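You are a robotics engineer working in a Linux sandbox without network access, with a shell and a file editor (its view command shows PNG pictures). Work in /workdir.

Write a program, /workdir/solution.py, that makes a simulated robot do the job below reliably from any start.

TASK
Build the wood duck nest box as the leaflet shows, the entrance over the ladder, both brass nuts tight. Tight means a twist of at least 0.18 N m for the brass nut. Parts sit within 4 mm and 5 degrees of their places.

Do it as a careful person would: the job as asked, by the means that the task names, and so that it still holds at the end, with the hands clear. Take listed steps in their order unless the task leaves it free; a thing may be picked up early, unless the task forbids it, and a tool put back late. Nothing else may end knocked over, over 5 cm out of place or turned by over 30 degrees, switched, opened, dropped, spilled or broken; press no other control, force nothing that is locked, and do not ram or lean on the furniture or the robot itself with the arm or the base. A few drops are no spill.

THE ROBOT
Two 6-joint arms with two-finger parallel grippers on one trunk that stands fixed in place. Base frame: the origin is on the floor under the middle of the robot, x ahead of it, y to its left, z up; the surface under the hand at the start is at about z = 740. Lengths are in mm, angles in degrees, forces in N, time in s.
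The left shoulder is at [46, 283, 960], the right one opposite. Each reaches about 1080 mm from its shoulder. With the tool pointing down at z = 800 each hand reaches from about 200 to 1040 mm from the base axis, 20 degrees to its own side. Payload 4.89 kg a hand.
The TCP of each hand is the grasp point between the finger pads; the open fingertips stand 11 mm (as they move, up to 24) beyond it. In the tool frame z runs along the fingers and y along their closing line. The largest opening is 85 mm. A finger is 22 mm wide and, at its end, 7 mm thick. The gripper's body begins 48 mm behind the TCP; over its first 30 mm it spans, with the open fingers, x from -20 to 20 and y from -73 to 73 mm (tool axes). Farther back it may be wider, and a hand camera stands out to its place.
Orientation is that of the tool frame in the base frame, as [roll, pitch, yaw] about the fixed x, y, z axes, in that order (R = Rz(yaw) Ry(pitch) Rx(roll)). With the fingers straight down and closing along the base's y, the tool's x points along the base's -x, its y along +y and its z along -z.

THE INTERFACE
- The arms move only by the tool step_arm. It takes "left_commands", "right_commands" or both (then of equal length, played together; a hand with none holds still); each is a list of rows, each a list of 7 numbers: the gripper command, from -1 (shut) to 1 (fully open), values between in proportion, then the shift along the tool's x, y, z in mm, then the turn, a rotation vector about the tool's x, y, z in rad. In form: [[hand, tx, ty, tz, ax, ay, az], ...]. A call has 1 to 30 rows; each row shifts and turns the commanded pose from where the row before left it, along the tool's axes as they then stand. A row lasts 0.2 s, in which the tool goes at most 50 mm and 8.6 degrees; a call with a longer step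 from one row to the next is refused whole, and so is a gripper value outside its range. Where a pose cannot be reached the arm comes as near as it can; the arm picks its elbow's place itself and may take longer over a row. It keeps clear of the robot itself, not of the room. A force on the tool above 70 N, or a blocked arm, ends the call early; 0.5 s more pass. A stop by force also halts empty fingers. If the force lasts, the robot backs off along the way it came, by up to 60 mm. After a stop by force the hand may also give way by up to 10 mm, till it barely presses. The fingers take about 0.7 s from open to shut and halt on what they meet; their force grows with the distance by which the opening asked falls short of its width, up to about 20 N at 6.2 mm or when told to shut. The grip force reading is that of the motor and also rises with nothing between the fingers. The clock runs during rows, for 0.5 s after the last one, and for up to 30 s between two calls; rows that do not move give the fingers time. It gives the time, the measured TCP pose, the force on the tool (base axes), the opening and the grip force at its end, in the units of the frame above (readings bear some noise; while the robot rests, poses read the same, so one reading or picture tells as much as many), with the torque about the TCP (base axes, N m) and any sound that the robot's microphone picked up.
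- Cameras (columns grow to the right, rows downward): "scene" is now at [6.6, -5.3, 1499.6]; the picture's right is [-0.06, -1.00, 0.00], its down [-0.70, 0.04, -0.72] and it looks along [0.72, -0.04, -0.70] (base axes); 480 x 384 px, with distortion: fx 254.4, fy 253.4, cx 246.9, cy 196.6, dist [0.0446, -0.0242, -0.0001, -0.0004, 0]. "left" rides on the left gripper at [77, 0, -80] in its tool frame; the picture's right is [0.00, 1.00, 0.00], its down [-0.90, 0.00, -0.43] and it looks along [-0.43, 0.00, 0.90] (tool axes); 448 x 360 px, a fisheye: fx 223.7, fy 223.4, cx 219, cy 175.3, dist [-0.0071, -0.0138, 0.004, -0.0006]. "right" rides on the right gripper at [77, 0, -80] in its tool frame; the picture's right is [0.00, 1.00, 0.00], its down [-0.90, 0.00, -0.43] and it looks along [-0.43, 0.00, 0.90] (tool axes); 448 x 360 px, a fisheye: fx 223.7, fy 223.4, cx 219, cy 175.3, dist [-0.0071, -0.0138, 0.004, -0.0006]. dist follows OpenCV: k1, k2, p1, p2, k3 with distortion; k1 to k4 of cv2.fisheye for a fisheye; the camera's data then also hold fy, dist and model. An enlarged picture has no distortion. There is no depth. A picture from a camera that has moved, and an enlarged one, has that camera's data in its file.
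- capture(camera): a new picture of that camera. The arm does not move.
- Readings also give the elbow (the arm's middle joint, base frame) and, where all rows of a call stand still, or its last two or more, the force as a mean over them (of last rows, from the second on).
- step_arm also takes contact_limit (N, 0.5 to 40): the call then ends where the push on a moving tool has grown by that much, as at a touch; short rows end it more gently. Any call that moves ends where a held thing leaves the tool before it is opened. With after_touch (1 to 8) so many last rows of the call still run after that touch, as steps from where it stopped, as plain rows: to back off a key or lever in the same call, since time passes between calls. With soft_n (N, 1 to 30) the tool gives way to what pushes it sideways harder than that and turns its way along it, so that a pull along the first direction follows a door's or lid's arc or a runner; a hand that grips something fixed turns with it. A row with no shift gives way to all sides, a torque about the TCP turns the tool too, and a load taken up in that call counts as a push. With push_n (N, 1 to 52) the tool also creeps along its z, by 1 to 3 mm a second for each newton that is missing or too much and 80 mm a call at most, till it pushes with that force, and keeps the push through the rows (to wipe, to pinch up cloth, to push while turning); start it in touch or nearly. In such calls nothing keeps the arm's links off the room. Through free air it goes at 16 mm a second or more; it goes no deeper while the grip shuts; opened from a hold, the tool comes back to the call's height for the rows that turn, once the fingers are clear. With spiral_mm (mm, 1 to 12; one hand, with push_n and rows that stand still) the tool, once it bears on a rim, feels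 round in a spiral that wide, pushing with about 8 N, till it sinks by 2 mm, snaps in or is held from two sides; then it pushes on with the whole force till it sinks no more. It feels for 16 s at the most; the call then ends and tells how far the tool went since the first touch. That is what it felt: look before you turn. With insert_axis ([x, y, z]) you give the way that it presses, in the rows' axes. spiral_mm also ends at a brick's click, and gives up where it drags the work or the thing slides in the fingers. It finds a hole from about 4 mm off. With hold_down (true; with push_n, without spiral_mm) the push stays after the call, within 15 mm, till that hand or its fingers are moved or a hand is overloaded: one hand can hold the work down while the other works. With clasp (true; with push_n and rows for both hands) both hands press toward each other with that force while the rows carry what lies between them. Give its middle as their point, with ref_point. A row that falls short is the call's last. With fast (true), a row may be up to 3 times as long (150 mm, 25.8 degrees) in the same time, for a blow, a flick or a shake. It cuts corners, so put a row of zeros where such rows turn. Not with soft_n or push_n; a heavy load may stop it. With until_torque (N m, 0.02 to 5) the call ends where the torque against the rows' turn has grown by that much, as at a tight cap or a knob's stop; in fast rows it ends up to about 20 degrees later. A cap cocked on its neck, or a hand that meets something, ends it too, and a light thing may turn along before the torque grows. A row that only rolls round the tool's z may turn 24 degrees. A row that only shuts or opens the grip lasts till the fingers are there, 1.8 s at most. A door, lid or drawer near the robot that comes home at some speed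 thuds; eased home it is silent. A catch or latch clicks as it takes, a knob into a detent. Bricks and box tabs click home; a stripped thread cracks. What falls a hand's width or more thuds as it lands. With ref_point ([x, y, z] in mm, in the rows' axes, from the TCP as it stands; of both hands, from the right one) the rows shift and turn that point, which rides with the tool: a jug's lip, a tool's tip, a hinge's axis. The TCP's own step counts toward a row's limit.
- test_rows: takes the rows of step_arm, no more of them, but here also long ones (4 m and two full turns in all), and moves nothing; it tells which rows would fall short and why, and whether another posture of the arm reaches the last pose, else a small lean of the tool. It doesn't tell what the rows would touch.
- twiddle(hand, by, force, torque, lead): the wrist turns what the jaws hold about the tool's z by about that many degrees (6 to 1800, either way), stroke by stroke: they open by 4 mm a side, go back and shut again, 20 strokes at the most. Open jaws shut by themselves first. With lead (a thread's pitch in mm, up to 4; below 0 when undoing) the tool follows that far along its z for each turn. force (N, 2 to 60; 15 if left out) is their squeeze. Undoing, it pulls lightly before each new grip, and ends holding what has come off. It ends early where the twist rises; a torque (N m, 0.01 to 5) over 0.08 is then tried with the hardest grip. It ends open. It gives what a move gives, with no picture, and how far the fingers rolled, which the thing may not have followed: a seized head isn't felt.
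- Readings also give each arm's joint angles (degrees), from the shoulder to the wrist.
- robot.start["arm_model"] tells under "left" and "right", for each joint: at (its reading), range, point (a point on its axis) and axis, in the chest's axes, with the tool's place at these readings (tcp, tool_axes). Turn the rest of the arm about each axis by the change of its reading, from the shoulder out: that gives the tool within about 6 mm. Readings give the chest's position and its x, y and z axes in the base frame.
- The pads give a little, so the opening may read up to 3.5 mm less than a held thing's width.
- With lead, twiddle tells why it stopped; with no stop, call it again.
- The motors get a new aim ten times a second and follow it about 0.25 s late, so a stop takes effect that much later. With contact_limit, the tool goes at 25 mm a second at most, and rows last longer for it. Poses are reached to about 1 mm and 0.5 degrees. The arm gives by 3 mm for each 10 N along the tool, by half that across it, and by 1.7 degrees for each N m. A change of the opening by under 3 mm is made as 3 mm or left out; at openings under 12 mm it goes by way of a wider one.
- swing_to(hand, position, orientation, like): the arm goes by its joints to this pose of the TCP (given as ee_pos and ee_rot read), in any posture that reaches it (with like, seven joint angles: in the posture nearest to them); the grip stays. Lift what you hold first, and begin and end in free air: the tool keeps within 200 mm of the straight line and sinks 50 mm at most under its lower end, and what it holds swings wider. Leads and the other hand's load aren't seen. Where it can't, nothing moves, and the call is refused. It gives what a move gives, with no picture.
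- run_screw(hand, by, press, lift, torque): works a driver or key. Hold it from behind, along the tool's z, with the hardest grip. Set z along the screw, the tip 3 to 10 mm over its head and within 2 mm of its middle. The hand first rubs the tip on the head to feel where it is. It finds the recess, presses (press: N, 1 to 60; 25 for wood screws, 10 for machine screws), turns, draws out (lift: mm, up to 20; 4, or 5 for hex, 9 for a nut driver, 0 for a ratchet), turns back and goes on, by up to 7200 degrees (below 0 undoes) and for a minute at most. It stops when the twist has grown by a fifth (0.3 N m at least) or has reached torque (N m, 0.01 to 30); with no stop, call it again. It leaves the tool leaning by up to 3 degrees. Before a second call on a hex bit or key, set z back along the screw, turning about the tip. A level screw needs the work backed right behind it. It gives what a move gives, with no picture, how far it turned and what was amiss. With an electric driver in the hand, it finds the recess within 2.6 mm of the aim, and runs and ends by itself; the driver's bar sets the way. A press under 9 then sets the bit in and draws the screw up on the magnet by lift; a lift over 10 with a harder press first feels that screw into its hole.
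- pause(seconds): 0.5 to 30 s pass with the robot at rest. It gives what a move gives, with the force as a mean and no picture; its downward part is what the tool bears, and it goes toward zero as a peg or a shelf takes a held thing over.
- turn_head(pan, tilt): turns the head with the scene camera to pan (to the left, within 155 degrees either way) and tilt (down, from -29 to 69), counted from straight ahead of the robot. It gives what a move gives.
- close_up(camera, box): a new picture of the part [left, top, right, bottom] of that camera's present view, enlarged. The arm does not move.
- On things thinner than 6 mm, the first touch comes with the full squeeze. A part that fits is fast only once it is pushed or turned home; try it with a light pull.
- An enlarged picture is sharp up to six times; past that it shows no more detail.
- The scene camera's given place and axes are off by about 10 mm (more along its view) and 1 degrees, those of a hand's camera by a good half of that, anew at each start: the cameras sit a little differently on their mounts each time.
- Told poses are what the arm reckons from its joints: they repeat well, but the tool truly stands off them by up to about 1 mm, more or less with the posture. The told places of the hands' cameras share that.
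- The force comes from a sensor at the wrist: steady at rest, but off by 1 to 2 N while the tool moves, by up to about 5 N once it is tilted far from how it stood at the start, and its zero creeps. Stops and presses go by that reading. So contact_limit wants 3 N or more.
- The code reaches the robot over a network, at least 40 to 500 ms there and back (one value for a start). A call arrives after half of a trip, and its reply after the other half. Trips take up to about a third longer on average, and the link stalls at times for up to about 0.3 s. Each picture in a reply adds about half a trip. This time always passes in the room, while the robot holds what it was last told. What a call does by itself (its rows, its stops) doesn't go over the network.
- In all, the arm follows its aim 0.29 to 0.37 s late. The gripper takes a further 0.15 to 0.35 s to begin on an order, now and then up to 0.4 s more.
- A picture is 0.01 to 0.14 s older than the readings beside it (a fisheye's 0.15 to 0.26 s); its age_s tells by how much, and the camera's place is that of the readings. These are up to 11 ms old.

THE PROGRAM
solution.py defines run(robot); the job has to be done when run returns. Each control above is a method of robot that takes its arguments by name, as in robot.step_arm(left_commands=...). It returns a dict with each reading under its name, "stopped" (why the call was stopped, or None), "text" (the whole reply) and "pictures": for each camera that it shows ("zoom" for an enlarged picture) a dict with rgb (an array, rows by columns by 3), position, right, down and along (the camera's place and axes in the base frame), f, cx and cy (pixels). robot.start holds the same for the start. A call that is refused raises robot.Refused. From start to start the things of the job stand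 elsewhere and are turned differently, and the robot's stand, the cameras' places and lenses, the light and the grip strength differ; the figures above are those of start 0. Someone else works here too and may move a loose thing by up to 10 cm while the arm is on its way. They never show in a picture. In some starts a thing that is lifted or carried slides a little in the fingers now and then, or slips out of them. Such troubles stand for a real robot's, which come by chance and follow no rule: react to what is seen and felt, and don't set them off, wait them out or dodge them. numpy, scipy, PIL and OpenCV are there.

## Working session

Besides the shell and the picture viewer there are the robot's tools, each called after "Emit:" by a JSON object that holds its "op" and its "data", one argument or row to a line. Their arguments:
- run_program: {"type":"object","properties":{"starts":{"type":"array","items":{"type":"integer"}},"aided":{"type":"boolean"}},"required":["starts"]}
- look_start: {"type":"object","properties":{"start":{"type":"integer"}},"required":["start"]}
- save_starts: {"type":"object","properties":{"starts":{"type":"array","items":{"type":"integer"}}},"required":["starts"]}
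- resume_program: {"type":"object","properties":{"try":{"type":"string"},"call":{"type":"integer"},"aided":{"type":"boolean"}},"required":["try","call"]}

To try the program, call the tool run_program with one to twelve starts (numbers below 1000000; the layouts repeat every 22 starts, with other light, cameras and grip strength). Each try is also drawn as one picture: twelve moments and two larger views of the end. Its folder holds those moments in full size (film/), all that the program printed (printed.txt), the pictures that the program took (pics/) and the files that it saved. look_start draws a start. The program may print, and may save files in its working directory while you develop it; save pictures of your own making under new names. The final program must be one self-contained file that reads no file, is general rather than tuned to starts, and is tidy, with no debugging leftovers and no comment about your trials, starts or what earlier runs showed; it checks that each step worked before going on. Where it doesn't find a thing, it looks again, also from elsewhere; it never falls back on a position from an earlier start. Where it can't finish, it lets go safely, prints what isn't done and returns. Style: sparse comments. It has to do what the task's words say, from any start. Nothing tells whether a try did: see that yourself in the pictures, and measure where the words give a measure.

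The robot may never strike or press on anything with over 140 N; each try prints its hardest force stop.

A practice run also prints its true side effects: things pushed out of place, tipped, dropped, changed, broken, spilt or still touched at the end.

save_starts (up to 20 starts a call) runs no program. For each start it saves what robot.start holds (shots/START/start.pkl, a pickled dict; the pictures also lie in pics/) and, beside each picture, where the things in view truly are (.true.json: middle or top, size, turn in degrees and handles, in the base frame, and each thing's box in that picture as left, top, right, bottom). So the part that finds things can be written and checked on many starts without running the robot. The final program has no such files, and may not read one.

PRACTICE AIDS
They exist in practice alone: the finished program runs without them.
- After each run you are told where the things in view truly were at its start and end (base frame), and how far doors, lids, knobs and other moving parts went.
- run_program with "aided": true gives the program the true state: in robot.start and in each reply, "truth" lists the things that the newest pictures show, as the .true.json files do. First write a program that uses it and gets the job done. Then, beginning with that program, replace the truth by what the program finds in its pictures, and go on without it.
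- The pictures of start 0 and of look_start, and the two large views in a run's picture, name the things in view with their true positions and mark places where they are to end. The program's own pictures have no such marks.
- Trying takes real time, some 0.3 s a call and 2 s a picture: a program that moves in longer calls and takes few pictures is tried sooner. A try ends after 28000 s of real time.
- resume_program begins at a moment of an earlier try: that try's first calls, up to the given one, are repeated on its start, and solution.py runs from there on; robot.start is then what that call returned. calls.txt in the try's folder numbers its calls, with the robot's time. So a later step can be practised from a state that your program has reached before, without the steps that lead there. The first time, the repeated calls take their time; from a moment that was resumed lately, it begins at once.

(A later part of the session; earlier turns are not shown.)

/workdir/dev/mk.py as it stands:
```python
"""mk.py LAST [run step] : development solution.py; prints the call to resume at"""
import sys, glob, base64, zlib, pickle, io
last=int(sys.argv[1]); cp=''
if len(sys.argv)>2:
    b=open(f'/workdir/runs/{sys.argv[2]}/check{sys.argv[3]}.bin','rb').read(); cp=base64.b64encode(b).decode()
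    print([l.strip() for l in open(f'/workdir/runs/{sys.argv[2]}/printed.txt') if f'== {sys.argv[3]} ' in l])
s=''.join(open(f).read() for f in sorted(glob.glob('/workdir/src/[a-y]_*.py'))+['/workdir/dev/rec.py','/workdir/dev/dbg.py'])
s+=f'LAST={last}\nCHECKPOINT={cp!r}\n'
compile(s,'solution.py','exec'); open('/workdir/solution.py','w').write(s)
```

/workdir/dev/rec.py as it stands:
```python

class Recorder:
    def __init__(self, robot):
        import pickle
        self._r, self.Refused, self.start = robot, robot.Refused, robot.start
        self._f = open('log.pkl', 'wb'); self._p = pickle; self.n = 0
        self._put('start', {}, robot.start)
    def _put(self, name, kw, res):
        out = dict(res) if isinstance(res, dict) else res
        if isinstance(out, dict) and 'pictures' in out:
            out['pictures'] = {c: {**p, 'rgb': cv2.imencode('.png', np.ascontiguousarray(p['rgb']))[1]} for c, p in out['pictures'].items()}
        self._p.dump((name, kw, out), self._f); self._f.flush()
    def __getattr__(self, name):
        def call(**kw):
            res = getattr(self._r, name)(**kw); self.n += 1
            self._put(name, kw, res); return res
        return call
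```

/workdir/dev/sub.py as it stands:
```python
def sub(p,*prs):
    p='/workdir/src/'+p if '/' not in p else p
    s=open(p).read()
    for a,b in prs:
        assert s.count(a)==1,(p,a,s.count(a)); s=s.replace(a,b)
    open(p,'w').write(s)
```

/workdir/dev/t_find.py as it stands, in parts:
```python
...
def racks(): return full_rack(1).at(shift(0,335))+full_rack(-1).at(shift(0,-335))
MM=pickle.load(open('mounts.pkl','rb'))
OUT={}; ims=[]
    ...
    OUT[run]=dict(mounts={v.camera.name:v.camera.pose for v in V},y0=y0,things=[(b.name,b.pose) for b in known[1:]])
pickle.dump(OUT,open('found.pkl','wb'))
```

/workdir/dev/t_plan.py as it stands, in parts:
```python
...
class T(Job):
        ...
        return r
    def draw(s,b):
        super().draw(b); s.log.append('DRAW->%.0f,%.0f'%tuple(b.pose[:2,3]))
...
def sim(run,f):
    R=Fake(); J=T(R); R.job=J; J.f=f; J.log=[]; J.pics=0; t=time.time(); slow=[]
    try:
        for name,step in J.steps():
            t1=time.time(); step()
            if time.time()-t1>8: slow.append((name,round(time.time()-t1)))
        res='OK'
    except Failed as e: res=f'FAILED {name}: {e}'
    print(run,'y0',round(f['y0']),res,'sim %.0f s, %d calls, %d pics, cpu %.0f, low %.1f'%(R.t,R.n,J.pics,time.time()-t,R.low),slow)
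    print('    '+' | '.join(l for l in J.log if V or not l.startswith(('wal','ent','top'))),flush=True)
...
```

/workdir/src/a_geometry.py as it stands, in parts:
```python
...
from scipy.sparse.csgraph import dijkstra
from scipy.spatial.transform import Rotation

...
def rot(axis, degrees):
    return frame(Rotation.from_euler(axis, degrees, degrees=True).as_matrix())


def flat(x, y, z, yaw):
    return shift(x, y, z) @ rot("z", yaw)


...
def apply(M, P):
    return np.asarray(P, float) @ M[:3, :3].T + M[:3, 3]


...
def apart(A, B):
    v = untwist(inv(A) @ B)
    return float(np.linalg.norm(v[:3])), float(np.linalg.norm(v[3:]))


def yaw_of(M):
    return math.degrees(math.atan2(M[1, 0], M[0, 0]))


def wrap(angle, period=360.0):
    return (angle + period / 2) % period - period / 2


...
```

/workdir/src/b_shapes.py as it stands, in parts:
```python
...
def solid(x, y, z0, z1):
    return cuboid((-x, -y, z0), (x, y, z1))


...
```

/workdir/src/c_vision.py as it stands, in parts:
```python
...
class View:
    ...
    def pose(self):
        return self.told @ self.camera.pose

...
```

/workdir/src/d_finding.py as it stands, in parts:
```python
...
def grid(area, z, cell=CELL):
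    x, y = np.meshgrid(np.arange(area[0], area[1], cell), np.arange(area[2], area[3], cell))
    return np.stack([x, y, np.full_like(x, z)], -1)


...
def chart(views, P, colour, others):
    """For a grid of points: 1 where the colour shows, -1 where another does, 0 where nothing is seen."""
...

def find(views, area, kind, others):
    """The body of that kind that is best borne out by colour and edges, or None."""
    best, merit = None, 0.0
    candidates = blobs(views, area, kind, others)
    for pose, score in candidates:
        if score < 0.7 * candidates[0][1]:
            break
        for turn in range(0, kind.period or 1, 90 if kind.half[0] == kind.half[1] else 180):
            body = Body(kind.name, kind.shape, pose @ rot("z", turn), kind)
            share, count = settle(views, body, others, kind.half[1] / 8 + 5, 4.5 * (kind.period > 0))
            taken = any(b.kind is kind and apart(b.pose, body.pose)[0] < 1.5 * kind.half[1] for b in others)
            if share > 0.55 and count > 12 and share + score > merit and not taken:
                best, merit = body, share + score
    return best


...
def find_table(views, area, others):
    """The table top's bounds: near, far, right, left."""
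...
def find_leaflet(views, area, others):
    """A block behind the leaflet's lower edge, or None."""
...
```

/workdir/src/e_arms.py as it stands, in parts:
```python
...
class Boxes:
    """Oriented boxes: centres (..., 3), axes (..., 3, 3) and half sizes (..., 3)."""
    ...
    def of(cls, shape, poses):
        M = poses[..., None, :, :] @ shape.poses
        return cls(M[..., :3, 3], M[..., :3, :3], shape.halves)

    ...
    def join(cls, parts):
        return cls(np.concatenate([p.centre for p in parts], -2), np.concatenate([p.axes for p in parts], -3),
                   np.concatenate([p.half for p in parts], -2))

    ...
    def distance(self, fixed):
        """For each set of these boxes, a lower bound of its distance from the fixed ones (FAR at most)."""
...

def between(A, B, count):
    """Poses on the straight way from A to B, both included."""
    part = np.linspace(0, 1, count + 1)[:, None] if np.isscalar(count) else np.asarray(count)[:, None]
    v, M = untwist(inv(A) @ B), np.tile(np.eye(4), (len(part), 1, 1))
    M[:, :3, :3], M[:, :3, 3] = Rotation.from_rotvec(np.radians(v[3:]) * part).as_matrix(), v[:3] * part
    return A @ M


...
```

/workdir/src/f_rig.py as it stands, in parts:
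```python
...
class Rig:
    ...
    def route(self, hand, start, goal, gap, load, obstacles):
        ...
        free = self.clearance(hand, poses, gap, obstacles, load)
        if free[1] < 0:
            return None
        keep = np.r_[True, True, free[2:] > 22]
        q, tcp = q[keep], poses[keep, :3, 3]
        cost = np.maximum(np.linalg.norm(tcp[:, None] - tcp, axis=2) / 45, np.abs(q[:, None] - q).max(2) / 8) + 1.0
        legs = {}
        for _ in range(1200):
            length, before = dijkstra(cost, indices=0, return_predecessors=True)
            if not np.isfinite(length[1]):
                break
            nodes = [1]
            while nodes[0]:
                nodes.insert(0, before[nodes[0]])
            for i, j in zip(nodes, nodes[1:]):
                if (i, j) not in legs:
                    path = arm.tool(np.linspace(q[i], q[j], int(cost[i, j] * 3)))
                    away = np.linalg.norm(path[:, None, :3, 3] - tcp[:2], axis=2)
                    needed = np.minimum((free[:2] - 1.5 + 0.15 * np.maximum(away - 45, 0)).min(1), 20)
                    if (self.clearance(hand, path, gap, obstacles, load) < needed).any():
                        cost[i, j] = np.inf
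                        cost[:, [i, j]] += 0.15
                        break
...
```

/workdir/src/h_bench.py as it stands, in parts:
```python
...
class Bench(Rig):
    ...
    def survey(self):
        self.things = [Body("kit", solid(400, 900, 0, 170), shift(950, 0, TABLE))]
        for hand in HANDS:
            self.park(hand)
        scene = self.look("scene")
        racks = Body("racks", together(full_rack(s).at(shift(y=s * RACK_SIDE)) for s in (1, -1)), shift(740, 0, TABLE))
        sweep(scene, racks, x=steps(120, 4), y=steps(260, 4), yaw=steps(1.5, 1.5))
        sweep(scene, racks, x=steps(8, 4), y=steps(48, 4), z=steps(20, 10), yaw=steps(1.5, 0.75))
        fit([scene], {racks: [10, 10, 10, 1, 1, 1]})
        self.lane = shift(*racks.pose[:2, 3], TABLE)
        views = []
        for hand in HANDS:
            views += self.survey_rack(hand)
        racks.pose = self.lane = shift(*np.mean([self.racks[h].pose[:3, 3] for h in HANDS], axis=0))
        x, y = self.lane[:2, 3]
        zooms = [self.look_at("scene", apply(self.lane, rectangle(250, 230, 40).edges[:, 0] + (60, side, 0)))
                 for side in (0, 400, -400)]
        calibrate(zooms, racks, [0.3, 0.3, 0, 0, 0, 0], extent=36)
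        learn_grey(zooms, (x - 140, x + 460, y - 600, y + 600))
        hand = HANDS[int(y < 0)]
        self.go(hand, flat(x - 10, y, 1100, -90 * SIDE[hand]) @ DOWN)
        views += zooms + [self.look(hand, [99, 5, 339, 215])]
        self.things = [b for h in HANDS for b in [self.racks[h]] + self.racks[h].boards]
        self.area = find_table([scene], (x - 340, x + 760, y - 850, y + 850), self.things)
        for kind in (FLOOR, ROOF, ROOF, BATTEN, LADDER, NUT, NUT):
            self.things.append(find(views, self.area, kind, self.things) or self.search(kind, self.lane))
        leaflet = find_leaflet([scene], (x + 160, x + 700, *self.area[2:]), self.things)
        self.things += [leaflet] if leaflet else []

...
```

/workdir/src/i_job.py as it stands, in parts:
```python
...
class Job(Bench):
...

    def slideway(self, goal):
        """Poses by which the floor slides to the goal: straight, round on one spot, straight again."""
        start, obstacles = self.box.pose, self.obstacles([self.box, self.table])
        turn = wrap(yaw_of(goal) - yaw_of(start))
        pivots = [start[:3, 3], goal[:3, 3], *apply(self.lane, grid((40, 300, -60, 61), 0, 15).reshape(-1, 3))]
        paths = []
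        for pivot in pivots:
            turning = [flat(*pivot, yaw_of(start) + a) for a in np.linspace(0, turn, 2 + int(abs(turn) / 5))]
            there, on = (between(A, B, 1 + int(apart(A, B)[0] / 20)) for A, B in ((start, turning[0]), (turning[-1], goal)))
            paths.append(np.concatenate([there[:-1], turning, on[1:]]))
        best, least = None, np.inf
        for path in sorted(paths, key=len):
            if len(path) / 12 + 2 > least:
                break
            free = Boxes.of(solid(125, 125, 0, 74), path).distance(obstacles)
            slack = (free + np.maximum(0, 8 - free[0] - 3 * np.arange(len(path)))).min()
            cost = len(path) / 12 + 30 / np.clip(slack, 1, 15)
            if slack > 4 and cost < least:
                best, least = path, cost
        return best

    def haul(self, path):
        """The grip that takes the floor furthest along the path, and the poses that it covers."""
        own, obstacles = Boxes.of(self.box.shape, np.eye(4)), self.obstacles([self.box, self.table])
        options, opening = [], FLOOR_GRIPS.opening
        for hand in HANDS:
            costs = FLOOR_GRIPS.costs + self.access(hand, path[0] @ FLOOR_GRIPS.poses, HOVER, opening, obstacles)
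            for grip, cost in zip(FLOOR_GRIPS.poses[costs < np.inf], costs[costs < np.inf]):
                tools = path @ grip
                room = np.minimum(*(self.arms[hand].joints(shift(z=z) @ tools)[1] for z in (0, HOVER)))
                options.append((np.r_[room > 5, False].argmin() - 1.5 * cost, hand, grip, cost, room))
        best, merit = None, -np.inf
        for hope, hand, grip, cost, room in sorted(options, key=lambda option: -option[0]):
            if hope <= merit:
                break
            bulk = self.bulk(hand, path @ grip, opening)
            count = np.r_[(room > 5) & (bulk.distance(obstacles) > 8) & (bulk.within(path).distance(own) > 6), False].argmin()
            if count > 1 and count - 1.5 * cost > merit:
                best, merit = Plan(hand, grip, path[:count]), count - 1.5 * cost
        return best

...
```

```bash
cd /workdir/dev; python - <<'E'
from sub import sub
s=open('../src/i_job.py').read()
old=s[s.index("    def slideway"):s.index("    def haul")]
new='''    def slideway(self, goal):
        """Poses by which the floor can slide to the goal, or None."""
        start = self.box.pose
        turn = wrap(yaw_of(goal) - yaw_of(start))
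        yaws = yaw_of(start) + np.linspace(0, turn, 2 + int(abs(turn) / 6))
        spots = apply(self.lane, grid((-80, 330, -100, 101), 0, 10))
        poses = np.array([rot("z", yaw) for yaw in yaws]) + np.zeros(spots.shape[:2] + (1, 1, 1))
        poses[..., :3, 3] = spots[:, :, None]
        obstacles = self.obstacles([self.box, self.table])
        free = np.array([Boxes.of(solid(125, 125, 0, 74), row.reshape(-1, 4, 4)).distance(obstacles) for row in poses])
        free = free.reshape(poses.shape[:3])
        cells, poses, free = np.argwhere(free > 3), poses[free > 3], free[free > 3]
        tree = cKDTree(cells)
        graph = tree.sparse_distance_matrix(tree, 1.8, output_type="coo_matrix")
        graph.data *= 1 + (14 / free[graph.col]) ** 2
        first, last = (int((np.linalg.norm(poses[:, :2, 3] - M[:2, 3], axis=1) + 15 * np.abs(cells[:, 2] - k)).argmin())
                       for M, k in ((start, 0), (goal, len(yaws) - 1)))
        nodes = shortest(graph, first, last)
        if nodes is None or apart(poses[first], start)[0] > 25 or apart(poses[last], goal)[0] > 25:
            return None
        way = np.r_[[[*start[:3, 3], yaws[0]]], np.c_[poses[nodes, :3, 3], yaws[cells[nodes, 2]]], [[*goal[:3, 3], yaws[-1]]]]
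        for _ in range(3):
            way[1:-1] = (way[:-2] + way[1:-1] + way[2:]) / 3
        return np.array([flat(*pose) for pose in way])

'''
sub('i_job.py',(old,new))
sub('a_geometry.py',("from scipy.spatial.transform","from scipy.spatial import cKDTree\nfrom scipy.spatial.transform"))
sub('e_arms.py',("def between(A",'''def shortest(graph, first, last):
    length, before = dijkstra(graph, indices=first, return_predecessors=True)
    if not np.isfinite(length[last]):
        return None
    nodes = [last]
    while nodes[0] != first:
        nodes.insert(0, before[nodes[0]])
    return nodes


def between(A'''))
sub('f_rig.py',('''            length, before = dijkstra(cost, indices=0, return_predecessors=True)
            if not np.isfinite(length[1]):
                break
            nodes = [1]
            while nodes[0]:
                nodes.insert(0, before[nodes[0]])
''','''            nodes = shortest(cost, 0, 1)
            if nodes is None:
                break
'''))
s=open('t_plan.py').read()
s=s.replace("    def draw(s,b):",'''    def slideway(s,goal):
        p=super().slideway(goal)
        if p is not None: s.log.append('way%d c%.0f'%(len(p),Boxes.of(solid(125,125,0,74),p[2:]).distance(s.obstacles([s.box,s.table])).min()))
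        return p
    def draw(s,b):''').replace("t1=time.time(); step()","t1=time.time(); step()\n            if '-s' in sys.argv and 'within' in name: break")
open('t_plan.py','w').write(s)
E
OMP_NUM_THREADS=1 python t_plan.py -s
```

```text
006_start0 y0 0 OK sim 97 s, 36 calls, 9 pics, cpu 2, low 29.6 []
    nut:l x2 t10 r58/56 c11/40->637,560,60 | nut:r x0 t20 r51/48 c3/40->637,-580,120 | lad:l x8 t30 r44/43 c14/37 | way30 c11 | flo:l x98 t15 r63/56 c40/40->682,0,0
006_start2 y0 100 OK sim 73 s, 27 calls, 7 pics, cpu 1, low 26.1 []
    nut:r x2 t25 r47/37 c12/40->617,-600,0 | lad:l x10 t40 r38/51 c14/40 | way29 c10 | flo:l x98 t0 r59/58 c40/40->682,-36,0
006_start4 y0 150 OK sim 93 s, 35 calls, 9 pics, cpu 1, low 33.3 []
    nut:l x-0 t20 r50/36 c7/23->917,540,0 | nut:r x-2 t25 r46/60 c15/35->937,-600,60 | lad:l x8 t30 r42/52 c15/40 | way26 c5 | flo:l x98 t0 r63/63 c36/40->682,-36,0
007_start1 y0 0 OK sim 92 s, 35 calls, 9 pics, cpu 2, low 29.8 []
    nut:l x-0 t5 r45/58 c15/36->637,560,0 | nut:r x0 t0 r32/43 c10/26->897,-600,-60 | lad:r x9 t35 r36/48 c31/31 | way33 c15 | flo:r x-98 t15 r43/52 c40/40->682,0,0
007_start5 y0 50 OK sim 107 s, 37 calls, 9 pics, cpu 2, low 12.6 []
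    nut:l x-0 t20 r51/45 c15/40->637,560,180 | nut:r x-2 t25 r45/59 c13/39->937,-580,60 | lad:r x10 t40 r30/21 c34/26 | way43 c8 | flo:l x98 t15 r39/55 c40/40->682,-20,0
007_start7 y0 0 OK sim 103 s, 37 calls, 9 pics, cpu 2, low 22.6 []
    nut:l x-0 t15 r56/42 c19/40->897,540,180 | nut:l x-5 t25 r47/47 c21/40->637,560,-120 | lad:r x-4 t45 r25/44 c18/40 | way31 c7 | flo:l x-98 t15 r49/52 c40/40->682,0,-0
007_start9 y0 50 OK sim 97 s, 36 calls, 9 pics, cpu 2, low 27.2 []
    nut:l x-2 t25 r45/45 c20/40->637,560,-120 | nut:r x-2 t25 r46/47 c17/14->937,-600,0 | lad:l x10 t40 r41/39 c20/40 | way32 c10 | flo:l x98 t15 r58/55 c40/40->682,-20,0
007_start10 y0 0 OK sim 98 s, 37 calls, 9 pics, cpu 2, low 32.6 []
    nut:l x-0 t20 r51/40 c22/40->897,540,180 | nut:r x-4 t25 r45/45 c11/40->637,-580,120 | lad:l x-5 t40 r41/46 c7/39 | way30 c11 | flo:l x98 t15 r62/56 c40/40->682,0,0
007_start12 y0 100 OK sim 96 s, 36 calls, 9 pics, cpu 2, low 36.1 []
    nut:r x0 t10 r59/57 c17/40->637,-580,180 | nut:l x-0 t15 r55/44 c20/40->637,560,180 | lad:l x10 t40 r36/63 c15/40 | way29 c10 | flo:l x-98 t15 r54/56 c40/40->682,-36,0
007_start13 y0 50 OK sim 99 s, 37 calls, 9 pics, cpu 2, low 29.0 []
    nut:l x1 t15 r55/56 c22/40->637,560,180 | nut:r x0 t15 r56/51 c16/40->617,-600,180 | lad:l x25 t40 r33/68 c9/40 | way29 c19 | flo:l x98 t15 r51/55 c40/40->682,-20,0
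007_start14 y0 0 OK sim 115 s, 43 calls, 11 pics, cpu 2, low 16.0 []
    nut:l x-3 t10 r57/44 c28/40->897,540,-120 | nut:r x0 t15 r56/52 c20/27->937,-600,60 | way8 c23 | way8 c23 | flo:r x-98 t30 r42/40 c40/20->940,-30,-0 | lad:l x10 t40 r34/20 c36/40 | way29 c33 | flo:r x-98 t15 r48/56 c40/40->682,0,-0
007_start15 y0 0 OK sim 112 s, 39 calls, 9 pics, cpu 1, low 13.2 []
    nut:l x0 t5 r55/58 c13/36->637,560,180 | nut:r x-2 t25 r45/33 c14/18->857,-600,180 | lad:l x-5 t40 r38/26 c27/39 | way44 c14 | flo:r x98 t15 r35/56 c40/40->682,0,0
007_start16 y0 150 OK sim 95 s, 36 calls, 9 pics, cpu 2, low 21.0 []
    nut:l x2 t5 r61/33 c27/35->897,540,120 | nut:r x-0 t5 r56/52 c24/31->617,-600,0 | lad:l x9 t35 r36/52 c40/40 | way33 c14 | flo:l x98 t15 r39/55 c40/40->682,-36,0
007_start17 y0 50 OK sim 101 s, 36 calls, 9 pics, cpu 2, low 16.7 []
    nut:l x-0 t15 r56/37 c28/40->897,540,180 | nut:r x0 t5 r56/51 c11/35->617,-600,120 | lad:r x9 t35 r36/17 c14/40 | way21 c24 | flo:l x-98 t0 r62/60 c40/40->682,-20,0
007_start18 y0 -50 OK sim 108 s, 38 calls, 9 pics, cpu 2, low 21.7 []
    nut:l x2 t15 r50/53 c14/40->637,560,60 | nut:r x-2 t25 r45/45 c15/31->617,-600,120 | lad:l x10 t40 r40/26 c29/40 | way45 c13 | flo:r x98 t15 r55/55 c40/40->682,0,0
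```

```bash
cd /workdir/dev; python mk.py 5
```

```text
(no output)
```

Emit:
{"op": "run_program", "data": {
  "starts": [0,5,7,14],
  "aided": true
}}

```text
start 0: the program ran to its end; ended at 126 s after 54 calls; force stops 0; side effects: none; picture: runs/013_start0/film.png
truly, at the start (base frame, mm): nest box floor middle [805.0, -7.0, 777.0], turned -90.0 degrees; wall board middle [740.0, 247.0, 804.0], turned 0.0 degrees; wall board middle [740.0, -247.0, 804.0], turned 0.0 degrees; wall board middle [740.0, 291.0, 804.0], turned 0.0 degrees; wall board middle [740.0, -291.0, 804.0], turned 0.0 degrees; wall board middle [740.0, 335.0, 804.0], turned 0.0 degrees; wall board middle [740.0, -335.0, 804.0], turned 0.0 degrees; wall board middle [740.0, 379.0, 804.0], turned 0.0 degrees; wall board middle [740.0, -379.0, 804.0], turned 0.0 degrees; entrance board middle [740.0, 203.0, 804.0], turned 0.0 degrees; wall board middle [740.0, -203.0, 804.0], turned 0.0 degrees; wall board middle [740.0, 423.0, 804.0], turned 0.0 degrees; wall board middle [740.0, -423.0, 804.0], turned 0.0 degrees; top board middle [740.0, 467.0, 795.0], turned 0.0 degrees; top board middle [740.0, -467.0, 795.0], turned 0.0 degrees; duckling ladder middle [619.0, 17.0, 749.0], turned -5.0 degrees
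truly, at the end (base frame, mm): nest box floor middle [805.0, -7.0, 777.0], turned -90.0 degrees; wall board middle [740.0, 247.0, 804.0], turned 0.0 degrees; wall board middle [740.0, -247.0, 804.0], turned 0.0 degrees; wall board middle [740.0, 291.0, 804.0], turned 0.0 degrees; wall board middle [740.0, -291.0, 804.0], turned 0.0 degrees; wall board middle [740.0, 335.0, 804.0], turned 0.0 degrees; wall board middle [740.0, -335.0, 804.0], turned 0.0 degrees; wall board middle [740.0, 379.0, 804.0], turned 0.0 degrees; wall board middle [740.0, -379.0, 804.0], turned 0.0 degrees; entrance board middle [740.0, 203.0, 804.0], turned 0.0 degrees; wall board middle [740.0, -203.0, 804.0], turned 0.0 degrees; wall board middle [740.0, 423.0, 804.0], turned 0.0 degrees; wall board middle [740.0, -423.0, 804.0], turned 0.0 degrees; top board middle [740.0, 467.0, 795.0], turned 0.0 degrees; top board middle [740.0, -467.0, 795.0], turned 0.0 degrees; duckling ladder middle [619.0, 17.0, 749.0], turned -5.0 degrees
   0 == 0 finding the parts  t=0 real=32808
  54 rack [741 335] 0 | rack [740 -334] -0 | floor [737 292] -90 | roof half [957 393] 92 | roof half [744 228] 0 | batten [626 138] 86 | ladder [832 142] 179 | nut [857 472] -0 | nut [627 471] -0 | leaflet [1077 146] -6 [568 1111 131 653]
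  54 == 1 the ladder  t=125 real=32948
  54 FAILED no grip is within reach

start 5: the program ran to its end; ended at 107 s after 49 calls; force stops 0; side effects: none; picture: runs/013_start5/film.png
truly, at the start (base frame, mm): nest box floor middle [935.0, 71.0, 777.0], turned -7.0 degrees; wall board middle [740.0, 297.0, 804.0], turned 0.0 degrees; wall board middle [740.0, -197.0, 804.0], turned 0.0 degrees; wall board middle [740.0, 341.0, 804.0], turned 0.0 degrees; wall board middle [740.0, -241.0, 804.0], turned 0.0 degrees; wall board middle [740.0, 385.0, 804.0], turned 0.0 degrees; wall board middle [740.0, -285.0, 804.0], turned 0.0 degrees; wall board middle [740.0, 429.0, 804.0], turned 0.0 degrees; wall board middle [740.0, -329.0, 804.0], turned 0.0 degrees; entrance board middle [740.0, 253.0, 804.0], turned 0.0 degrees; wall board middle [740.0, -153.0, 804.0], turned 0.0 degrees; wall board middle [740.0, 473.0, 804.0], turned 0.0 degrees; wall board middle [740.0, -373.0, 804.0], turned 0.0 degrees; top board middle [740.0, 517.0, 795.0], turned 0.0 degrees; top board middle [740.0, -417.0, 795.0], turned 0.0 degrees; duckling ladder middle [657.0, 63.0, 749.0], turned 19.0 degrees
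truly, at the end (base frame, mm): nest box floor middle [935.0, 71.0, 777.0], turned -7.0 degrees; wall board middle [740.0, 297.0, 804.0], turned 0.0 degrees; wall board middle [740.0, -197.0, 804.0], turned 0.0 degrees; wall board middle [740.0, 341.0, 804.0], turned 0.0 degrees; wall board middle [740.0, -241.0, 804.0], turned 0.0 degrees; wall board middle [740.0, 385.0, 804.0], turned 0.0 degrees; wall board middle [740.0, -285.0, 804.0], turned 0.0 degrees; wall board middle [740.0, 429.0, 804.0], turned 0.0 degrees; wall board middle [740.0, -329.0, 804.0], turned 0.0 degrees; entrance board middle [740.0, 253.0, 804.0], turned 0.0 degrees; wall board middle [740.0, -153.0, 804.0], turned 0.0 degrees; wall board middle [740.0, 473.0, 804.0], turned 0.0 degrees; wall board middle [740.0, -373.0, 804.0], turned 0.0 degrees; top board middle [740.0, 517.0, 795.0], turned 0.0 degrees; top board middle [740.0, -417.0, 795.0], turned 0.0 degrees; duckling ladder middle [657.0, 63.0, 749.0], turned 19.0 degrees
   0 == 0 finding the parts  t=0 real=32808
  49 FAILED the floor was not found

start 7: the program ran to its end; ended at 156 s after 75 calls; force stops 0; side effects: none; picture: runs/013_start7/film.png
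truly, at the start (base frame, mm): nest box floor middle [884.0, -12.0, 777.0], turned 77.0 degrees; wall board middle [740.0, 247.0, 804.0], turned 0.0 degrees; wall board middle [740.0, -247.0, 804.0], turned 0.0 degrees; wall board middle [740.0, 291.0, 804.0], turned 0.0 degrees; wall board middle [740.0, -291.0, 804.0], turned 0.0 degrees; wall board middle [740.0, 335.0, 804.0], turned 0.0 degrees; wall board middle [740.0, -335.0, 804.0], turned 0.0 degrees; wall board middle [740.0, 379.0, 804.0], turned 0.0 degrees; wall board middle [740.0, -379.0, 804.0], turned 0.0 degrees; entrance board middle [740.0, 203.0, 804.0], turned 0.0 degrees; wall board middle [740.0, -203.0, 804.0], turned 0.0 degrees; wall board middle [740.0, 423.0, 804.0], turned 0.0 degrees; wall board middle [740.0, -423.0, 804.0], turned 0.0 degrees; top board middle [740.0, 467.0, 795.0], turned 0.0 degrees; top board middle [740.0, -467.0, 795.0], turned 0.0 degrees; duckling ladder middle [646.0, -15.0, 749.0], turned 13.0 degrees
truly, at the end (base frame, mm): nest box floor middle [884.0, -12.0, 777.0], turned 77.0 degrees; wall board middle [740.0, 247.0, 804.0], turned 0.0 degrees; wall board middle [740.0, -247.0, 804.0], turned 0.0 degrees; wall board middle [740.0, 291.0, 804.0], turned 0.0 degrees; wall board middle [740.0, -291.0, 804.0], turned 0.0 degrees; wall board middle [740.0, 335.0, 804.0], turned 0.0 degrees; wall board middle [740.0, -335.0, 804.0], turned 0.0 degrees; wall board middle [740.0, 379.0, 804.0], turned 0.0 degrees; wall board middle [740.0, -379.0, 804.0], turned 0.0 degrees; entrance board middle [740.0, 203.0, 804.0], turned 0.0 degrees; wall board middle [740.0, -203.0, 804.0], turned 0.0 degrees; wall board middle [740.0, 423.0, 804.0], turned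 0.0 degrees; wall board middle [740.0, -423.0, 804.0], turned 0.0 degrees; top board middle [740.0, 467.0, 795.0], turned 0.0 degrees; top board middle [740.0, -467.0, 795.0], turned 0.0 degrees; duckling ladder middle [646.0, -15.0, 749.0], turned 13.0 degrees
   0 == 0 finding the parts  t=0 real=32807
  54 rack [739 335] 0 | rack [740 -335] 0 | floor [742 350] -180 | roof half [961 306] 97 | roof half [745 236] 0 | batten [1004 312] 97 | ladder [710 465] 0 | nut [591 165] -0 | nut [672 142] 0 | leaflet [1107 140] 6 [565 1117 122 656]
  54 == 1 the ladder  t=106 real=32938
  56    fit nut [0.3 -0.2 0.0 0.0 0.0 0.0] 0.97/141
  59   took nut left at [671.9 142.1 740.0] 0 grip [-0.0 -4.6 27.9] [0.00 0.26 -0.97] off [-0.5 0.0 -0.4 -0.1 -0.1 -0.1] gap 27.2
  62    step_arm left {'contact_limit': 4} [894.0 544.7 767.8] F [-0.4 0.4 1.4] gap 27.2 -> stopped in row 3 (left hand): the force on the tool changed by as much as was asked; the commanded pose now lies on the row's line, as far along as the tool got | 
  65    fit nut [-0.2 1.4 0.0 0.0 0.0 0.0] 0.97/141
  67    fit nut [0.2 0.4 0.0 0.0 -0.0 -0.0] 0.97/141
  70   took nut left at [591.6 165.4 740.0] -0 grip [-4.3 -4.3 28.2] [0.24 0.24 -0.94] off [0.3 -0.0 0.2 -0.0 -0.1 -0.1] gap 28.1
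  72    step_arm left {'contact_limit': 4} [633.7 565.7 767.7] F [0.2 1.2 1.4] gap 27.5 -> stopped in row 4 (left hand): the force on the tool changed by as much as was asked; the commanded pose now lies on the row's line, as far along as the tool got | 
  75    fit nut [0.8 1.9 0.0 0.0 -0.0 -0.0] 0.99/141
  75 FAILED no grip is within reach

start 14: the program ran to its end; ended at 214 s after 91 calls; force stops 0; side effects: none; picture: runs/013_start14/film.png
truly, at the start (base frame, mm): nest box floor middle [991.0, -16.0, 777.0], turned 169.0 degrees; wall board middle [740.0, 247.0, 804.0], turned 0.0 degrees; wall board middle [740.0, -247.0, 804.0], turned 0.0 degrees; wall board middle [740.0, 291.0, 804.0], turned 0.0 degrees; wall board middle [740.0, -291.0, 804.0], turned 0.0 degrees; wall board middle [740.0, 335.0, 804.0], turned 0.0 degrees; wall board middle [740.0, -335.0, 804.0], turned 0.0 degrees; wall board middle [740.0, 379.0, 804.0], turned 0.0 degrees; wall board middle [740.0, -379.0, 804.0], turned 0.0 degrees; entrance board middle [740.0, 203.0, 804.0], turned 0.0 degrees; wall board middle [740.0, -203.0, 804.0], turned 0.0 degrees; wall board middle [740.0, 423.0, 804.0], turned 0.0 degrees; wall board middle [740.0, -423.0, 804.0], turned 0.0 degrees; top board middle [740.0, 467.0, 795.0], turned 0.0 degrees; top board middle [740.0, -467.0, 795.0], turned 0.0 degrees; duckling ladder middle [700.0, 24.0, 749.0], turned -10.0 degrees
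truly, at the end (base frame, mm): nest box floor middle [991.0, -16.0, 777.0], turned 169.0 degrees; wall board middle [740.0, 247.0, 804.0], turned 0.0 degrees; wall board middle [740.0, -247.0, 804.0], turned 0.0 degrees; wall board middle [740.0, 291.0, 804.0], turned 0.0 degrees; wall board middle [740.0, -291.0, 804.0], turned 0.0 degrees; wall board middle [740.0, 335.0, 804.0], turned 0.0 degrees; wall board middle [740.0, -335.0, 804.0], turned 0.0 degrees; wall board middle [740.0, 379.0, 804.0], turned 0.0 degrees; wall board middle [740.0, -379.0, 804.0], turned 0.0 degrees; entrance board middle [740.0, 203.0, 804.0], turned 0.0 degrees; wall board middle [740.0, -203.0, 804.0], turned 0.0 degrees; wall board middle [740.0, 423.0, 804.0], turned 0.0 degrees; wall board middle [740.0, -423.0, 804.0], turned 0.0 degrees; top board middle [740.0, 467.0, 795.0], turned 0.0 degrees; top board middle [740.0, -467.0, 795.0], turned 0.0 degrees; duckling ladder middle [700.0, 24.0, 749.0], turned -10.0 degrees
   0 == 0 finding the parts  t=0 real=32808
  91 FAILED the nut was not found
```

```bash
cd /workdir/dev; python - <<'E'
from sub import sub
sub('h_bench.py',('''        self.area = find_table([scene], (x - 340, x + 760, y - 850, y + 850), self.things)
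''','''        self.area = x - 180, x + 510, y - 660, y + 660
'''),('''        leaflet = find_leaflet(''','''        self.area = find_table([scene], (x - 340, x + 760, y - 850, y + 850), self.things)
        leaflet = find_leaflet('''))
sub('d_finding.py',('''            taken = any(b.kind is kind and apart(b.pose, body.pose)[0] < 1.5 * kind.half[1] for b in others)
            if share > 0.55 and count > 12 and share + score > merit and not taken:
''','''            if share > 0.55 and count > 12 and share + score > merit and borne_out(views, body, others):
'''),('''def find(views''','''def borne_out(views, body, others):
    """Whether a fair part of the body is seen to have its colour, and it cuts into nothing else."""
    a, b = body.kind.half
    P = apply(body.pose, grid((-0.7 * a, 0.71 * a, -0.7 * b, 0.71 * b), body.kind.level, 0.2 * b))
    image = chart(views, P, body.kind.colour, others)
    solids = Boxes.join([Boxes.of(other.shape, other.pose) for other in others])
    return (image > 0).mean() > max(0.25, 1.2 * (image < 0).mean()) and Boxes.of(body.shape, body.pose[None]).distance(solids)[0] > -3


def find(views'''))
s=open('t_find.py').read()
s=s.replace("b.note,","'%.2f %.2f'%last[:2],").replace("pickle.dump(OUT,open('found.pkl','wb'))","").replace("MM=pickle",'''import lib
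_b=lib.borne_out
def bo(views,body,others):
    global last
    a,b=body.kind.half
    P = apply(body.pose, grid((-0.7 * a, 0.71 * a, -0.7 * b, 0.71 * b), body.kind.level, 0.2 * b))
    image = chart(views, P, body.kind.colour, others); r=_b(views,body,others)
    if r: last=((image>0).mean(),(image<0).mean())
    else: print('     rejected',body.name,body.pose[:2,3],(image>0).mean(),(image<0).mean())
    return r
lib.borne_out=bo
MM=pickle''')
open('t_find.py','w').write(s)
E
OMP_NUM_THREADS=1 python t_find.py | awk '/^00/{printf "\n%s ",$1; next} /rejected|NO/{printf "[%s] ",$0; next} {k=($1=="roof")?1:0; printf "%s %s/%s ",$1,$(5+k),$(6+k)}'
```

```text
006_start0 floor 0.97/0.03 roof 0.99/0.00 roof 1.00/0.00 batten 0.99/0.00 ladder 1.00/0.00 nut 0.92/0.05 nut 0.61/0.38 
006_start2 floor 0.95/0.03 roof 0.99/0.00 roof 1.00/0.00 batten 0.99/0.01 ladder 1.00/0.00 nut 0.94/0.05 [     rejected nut [622.15 260.53] 0.0 0.0] [   NO nut [(array([627.2, 527.2]), 0.4), (array([621.2, 260.2]), 0.4), (array([624.2, 479.2]), 0.4)]] 
006_start4 floor 0.94/0.06 roof 1.00/0.00 roof 0.99/0.00 batten 0.99/0.01 ladder 0.99/0.00 nut 0.70/0.20 [     rejected nut [625.36 577.74] 0.0 0.0625] [   NO nut [(array([1239.2,  619.2]), 0.48), (array([624.2, 622.2]), 0.4), (array([624.2, 577.2]), 0.4)]] 
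007_start1 floor 0.97/0.03 roof 1.00/0.00 roof 0.98/0.01 batten 0.99/0.01 ladder 1.00/0.00 nut 1.00/0.00 nut 0.95/0.05 
007_start5 floor 0.97/0.03 roof 0.98/0.00 roof 0.98/0.01 batten 0.99/0.01 ladder 1.00/0.00 nut 0.95/0.00 [     rejected nut [ 663.82 -105.61] 0.203125 0.59375] [     rejected nut [721.38 200.21] 0.0 0.0] [   NO nut [(array([ 660.2, -104.8]), 0.48), (array([720.2, 198.2]), 0.47), (array([1143.2,  192.2]), 0.42)]] 
007_start7 floor 0.94/0.06 roof 1.00/0.00 roof 0.99/0.00 batten 0.99/0.01 ladder 1.00/0.00 nut 0.69/0.31 nut 0.52/0.25 
007_start9 floor 0.95/0.05 roof 0.98/0.00 roof 0.98/0.00 batten 0.99/0.01 ladder 1.00/0.00 [     rejected nut [639.15 201.62] 0.3125 0.359375] [     rejected nut [ 623.36 -107.49] 0.453125 0.4375] [   NO nut [(array([636.2, 201.2]), 0.58), (array([ 621.2, -104.8]), 0.56), (array([1098.2,  -50.8]), 0.44)]] [     rejected nut [639.15 201.62] 0.3125 0.359375] [     rejected nut [ 623.36 -107.49] 0.453125 0.4375] [   NO nut [(array([636.2, 201.2]), 0.58), (array([ 621.2, -104.8]), 0.56), (array([1098.2,  -50.8]), 0.44)]] 
007_start10 floor 0.94/0.06 roof 1.00/0.00 roof 1.00/0.00 batten 0.99/0.01 ladder 1.00/0.00 nut 0.94/0.03 nut 0.97/0.00 
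007_start12 floor 0.92/0.08 roof 1.00/0.00 roof 0.98/0.00 batten 0.99/0.00 ladder 1.00/0.00 nut 0.97/0.00 nut 0.83/0.09 
007_start13 floor 0.92/0.06 roof 0.98/0.01 roof 0.99/0.00 batten 0.99/0.00 ladder 1.00/0.00 nut 0.92/0.00 nut 0.53/0.27 
007_start14 floor 0.97/0.03 roof 1.00/0.00 roof 0.99/0.00 batten 0.99/0.01 ladder 1.00/0.00 nut 0.97/0.00 nut 0.91/0.05 
007_start15 floor 0.98/0.00 roof 1.00/0.00 roof 0.98/0.00 batten 0.99/0.01 ladder 1.00/0.00 nut 0.95/0.02 [     rejected nut [ 650.64 -157.54] 0.40625 0.53125] [     rejected nut [720.41 129.01] 0.0 0.0] [   NO nut [(array([ 648.2, -157.8]), 0.66), (array([720.2, 130.2]), 0.49), (array([ 624.2, -334.8]), 0.4)]] 
007_start16 floor 0.91/0.05 roof 0.98/0.00 roof 0.99/0.00 batten 0.99/0.01 ladder 1.00/0.00 nut 0.92/0.08 nut 0.78/0.03 
007_start17 floor 0.97/0.03 roof 1.00/0.00 roof 1.00/0.00 batten 0.99/0.01 ladder 1.00/0.00 nut 0.98/0.02 nut 0.61/0.09 
007_start18 floor 0.92/0.05 roof 0.99/0.00 roof 0.98/0.00 batten 0.99/0.01 ladder 1.00/0.00 nut 0.59/0.08 [     rejected nut [ 668.29 -187.68] 0.0 0.0] [     rejected nut [ 625.79 -381.46] 0.0 0.171875] [   NO nut [(array([ 669.2, -186.8]), 0.49), (array([ 624.2, -384.8]), 0.4), (array([ 624.2, -477.8]), 0.39)]] 
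```

```bash
cd /workdir/dev; python - <<'E'
from sub import sub
sub('d_finding.py',('is seen to have its colour, and','is seen to hide the table, and'),
('''    image = chart(views, P, body.kind.colour, others)
    solids''','''    bare = chart(views, P, "table", others)
    solids'''),('''    return (image > 0).mean() > max(0.25, 1.2 * (image < 0).mean()) and Boxes.of(body.shape, body.pose[None]).distance(solids)[0] > -3
''','''    return ((bare < 0).mean() > max(0.25, 2 * (bare > 0).mean())
            and Boxes.of(body.shape, body.pose[None]).distance(solids)[0] > -3)
'''))
E
sed -i 's/image = chart(views, P, body.kind.colour, others); r=/image = -chart(views, P, "table", others); r=/' t_find.py
OMP_NUM_THREADS=1 python t_find.py | awk '/^00/{printf "\n%s ",$1; next} /rejected|NO/{printf "[%s] ",substr($0,4,60); next} /nut/{printf "%s %s/%s ",$1,$5,$6}'; python mk.py 5
```

```text
006_start0 nut 1.00/0.00 nut 1.00/0.00 
006_start2 nut 1.00/0.00 [  rejected nut [622.15 260.53] 0.0 0.0] [NO nut [(array([627.2, 527.2]), 0.4), (array([621.2, 260.2])] 
006_start4 nut 1.00/0.00 [  rejected nut [625.36 577.74] 0.015625 0.046875] [NO nut [(array([1239.2,  619.2]), 0.48), (array([624.2, 622.] 
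007_start1 nut 1.00/0.00 nut 1.00/0.00 
007_start5 nut 1.00/0.00 [  rejected nut [721.38 200.21] 0.0 0.0] nut 1.00/0.00 
007_start7 nut 1.00/0.00 nut 1.00/0.00 
007_start9 nut 1.00/0.00 nut 1.00/0.00 
007_start10 nut 1.00/0.00 nut 1.00/0.00 
007_start12 nut 1.00/0.00 nut 1.00/0.00 
007_start13 nut 1.00/0.00 nut 1.00/0.00 
007_start14 nut 1.00/0.00 nut 1.00/0.00 
007_start15 nut 1.00/0.00 nut 1.00/0.00 
007_start16 nut 1.00/0.00 nut 1.00/0.00 
007_start17 nut 1.00/0.00 nut 1.00/0.00 
007_start18 nut 1.00/0.00 [  rejected nut [ 668.29 -187.68] 0.0 0.0] [  rejected nut [ 625.79 -381.46] 0.046875 0.125] [NO nut [(array([ 669.2, -186.8]), 0.49), (array([ 624.2, -38] 
```

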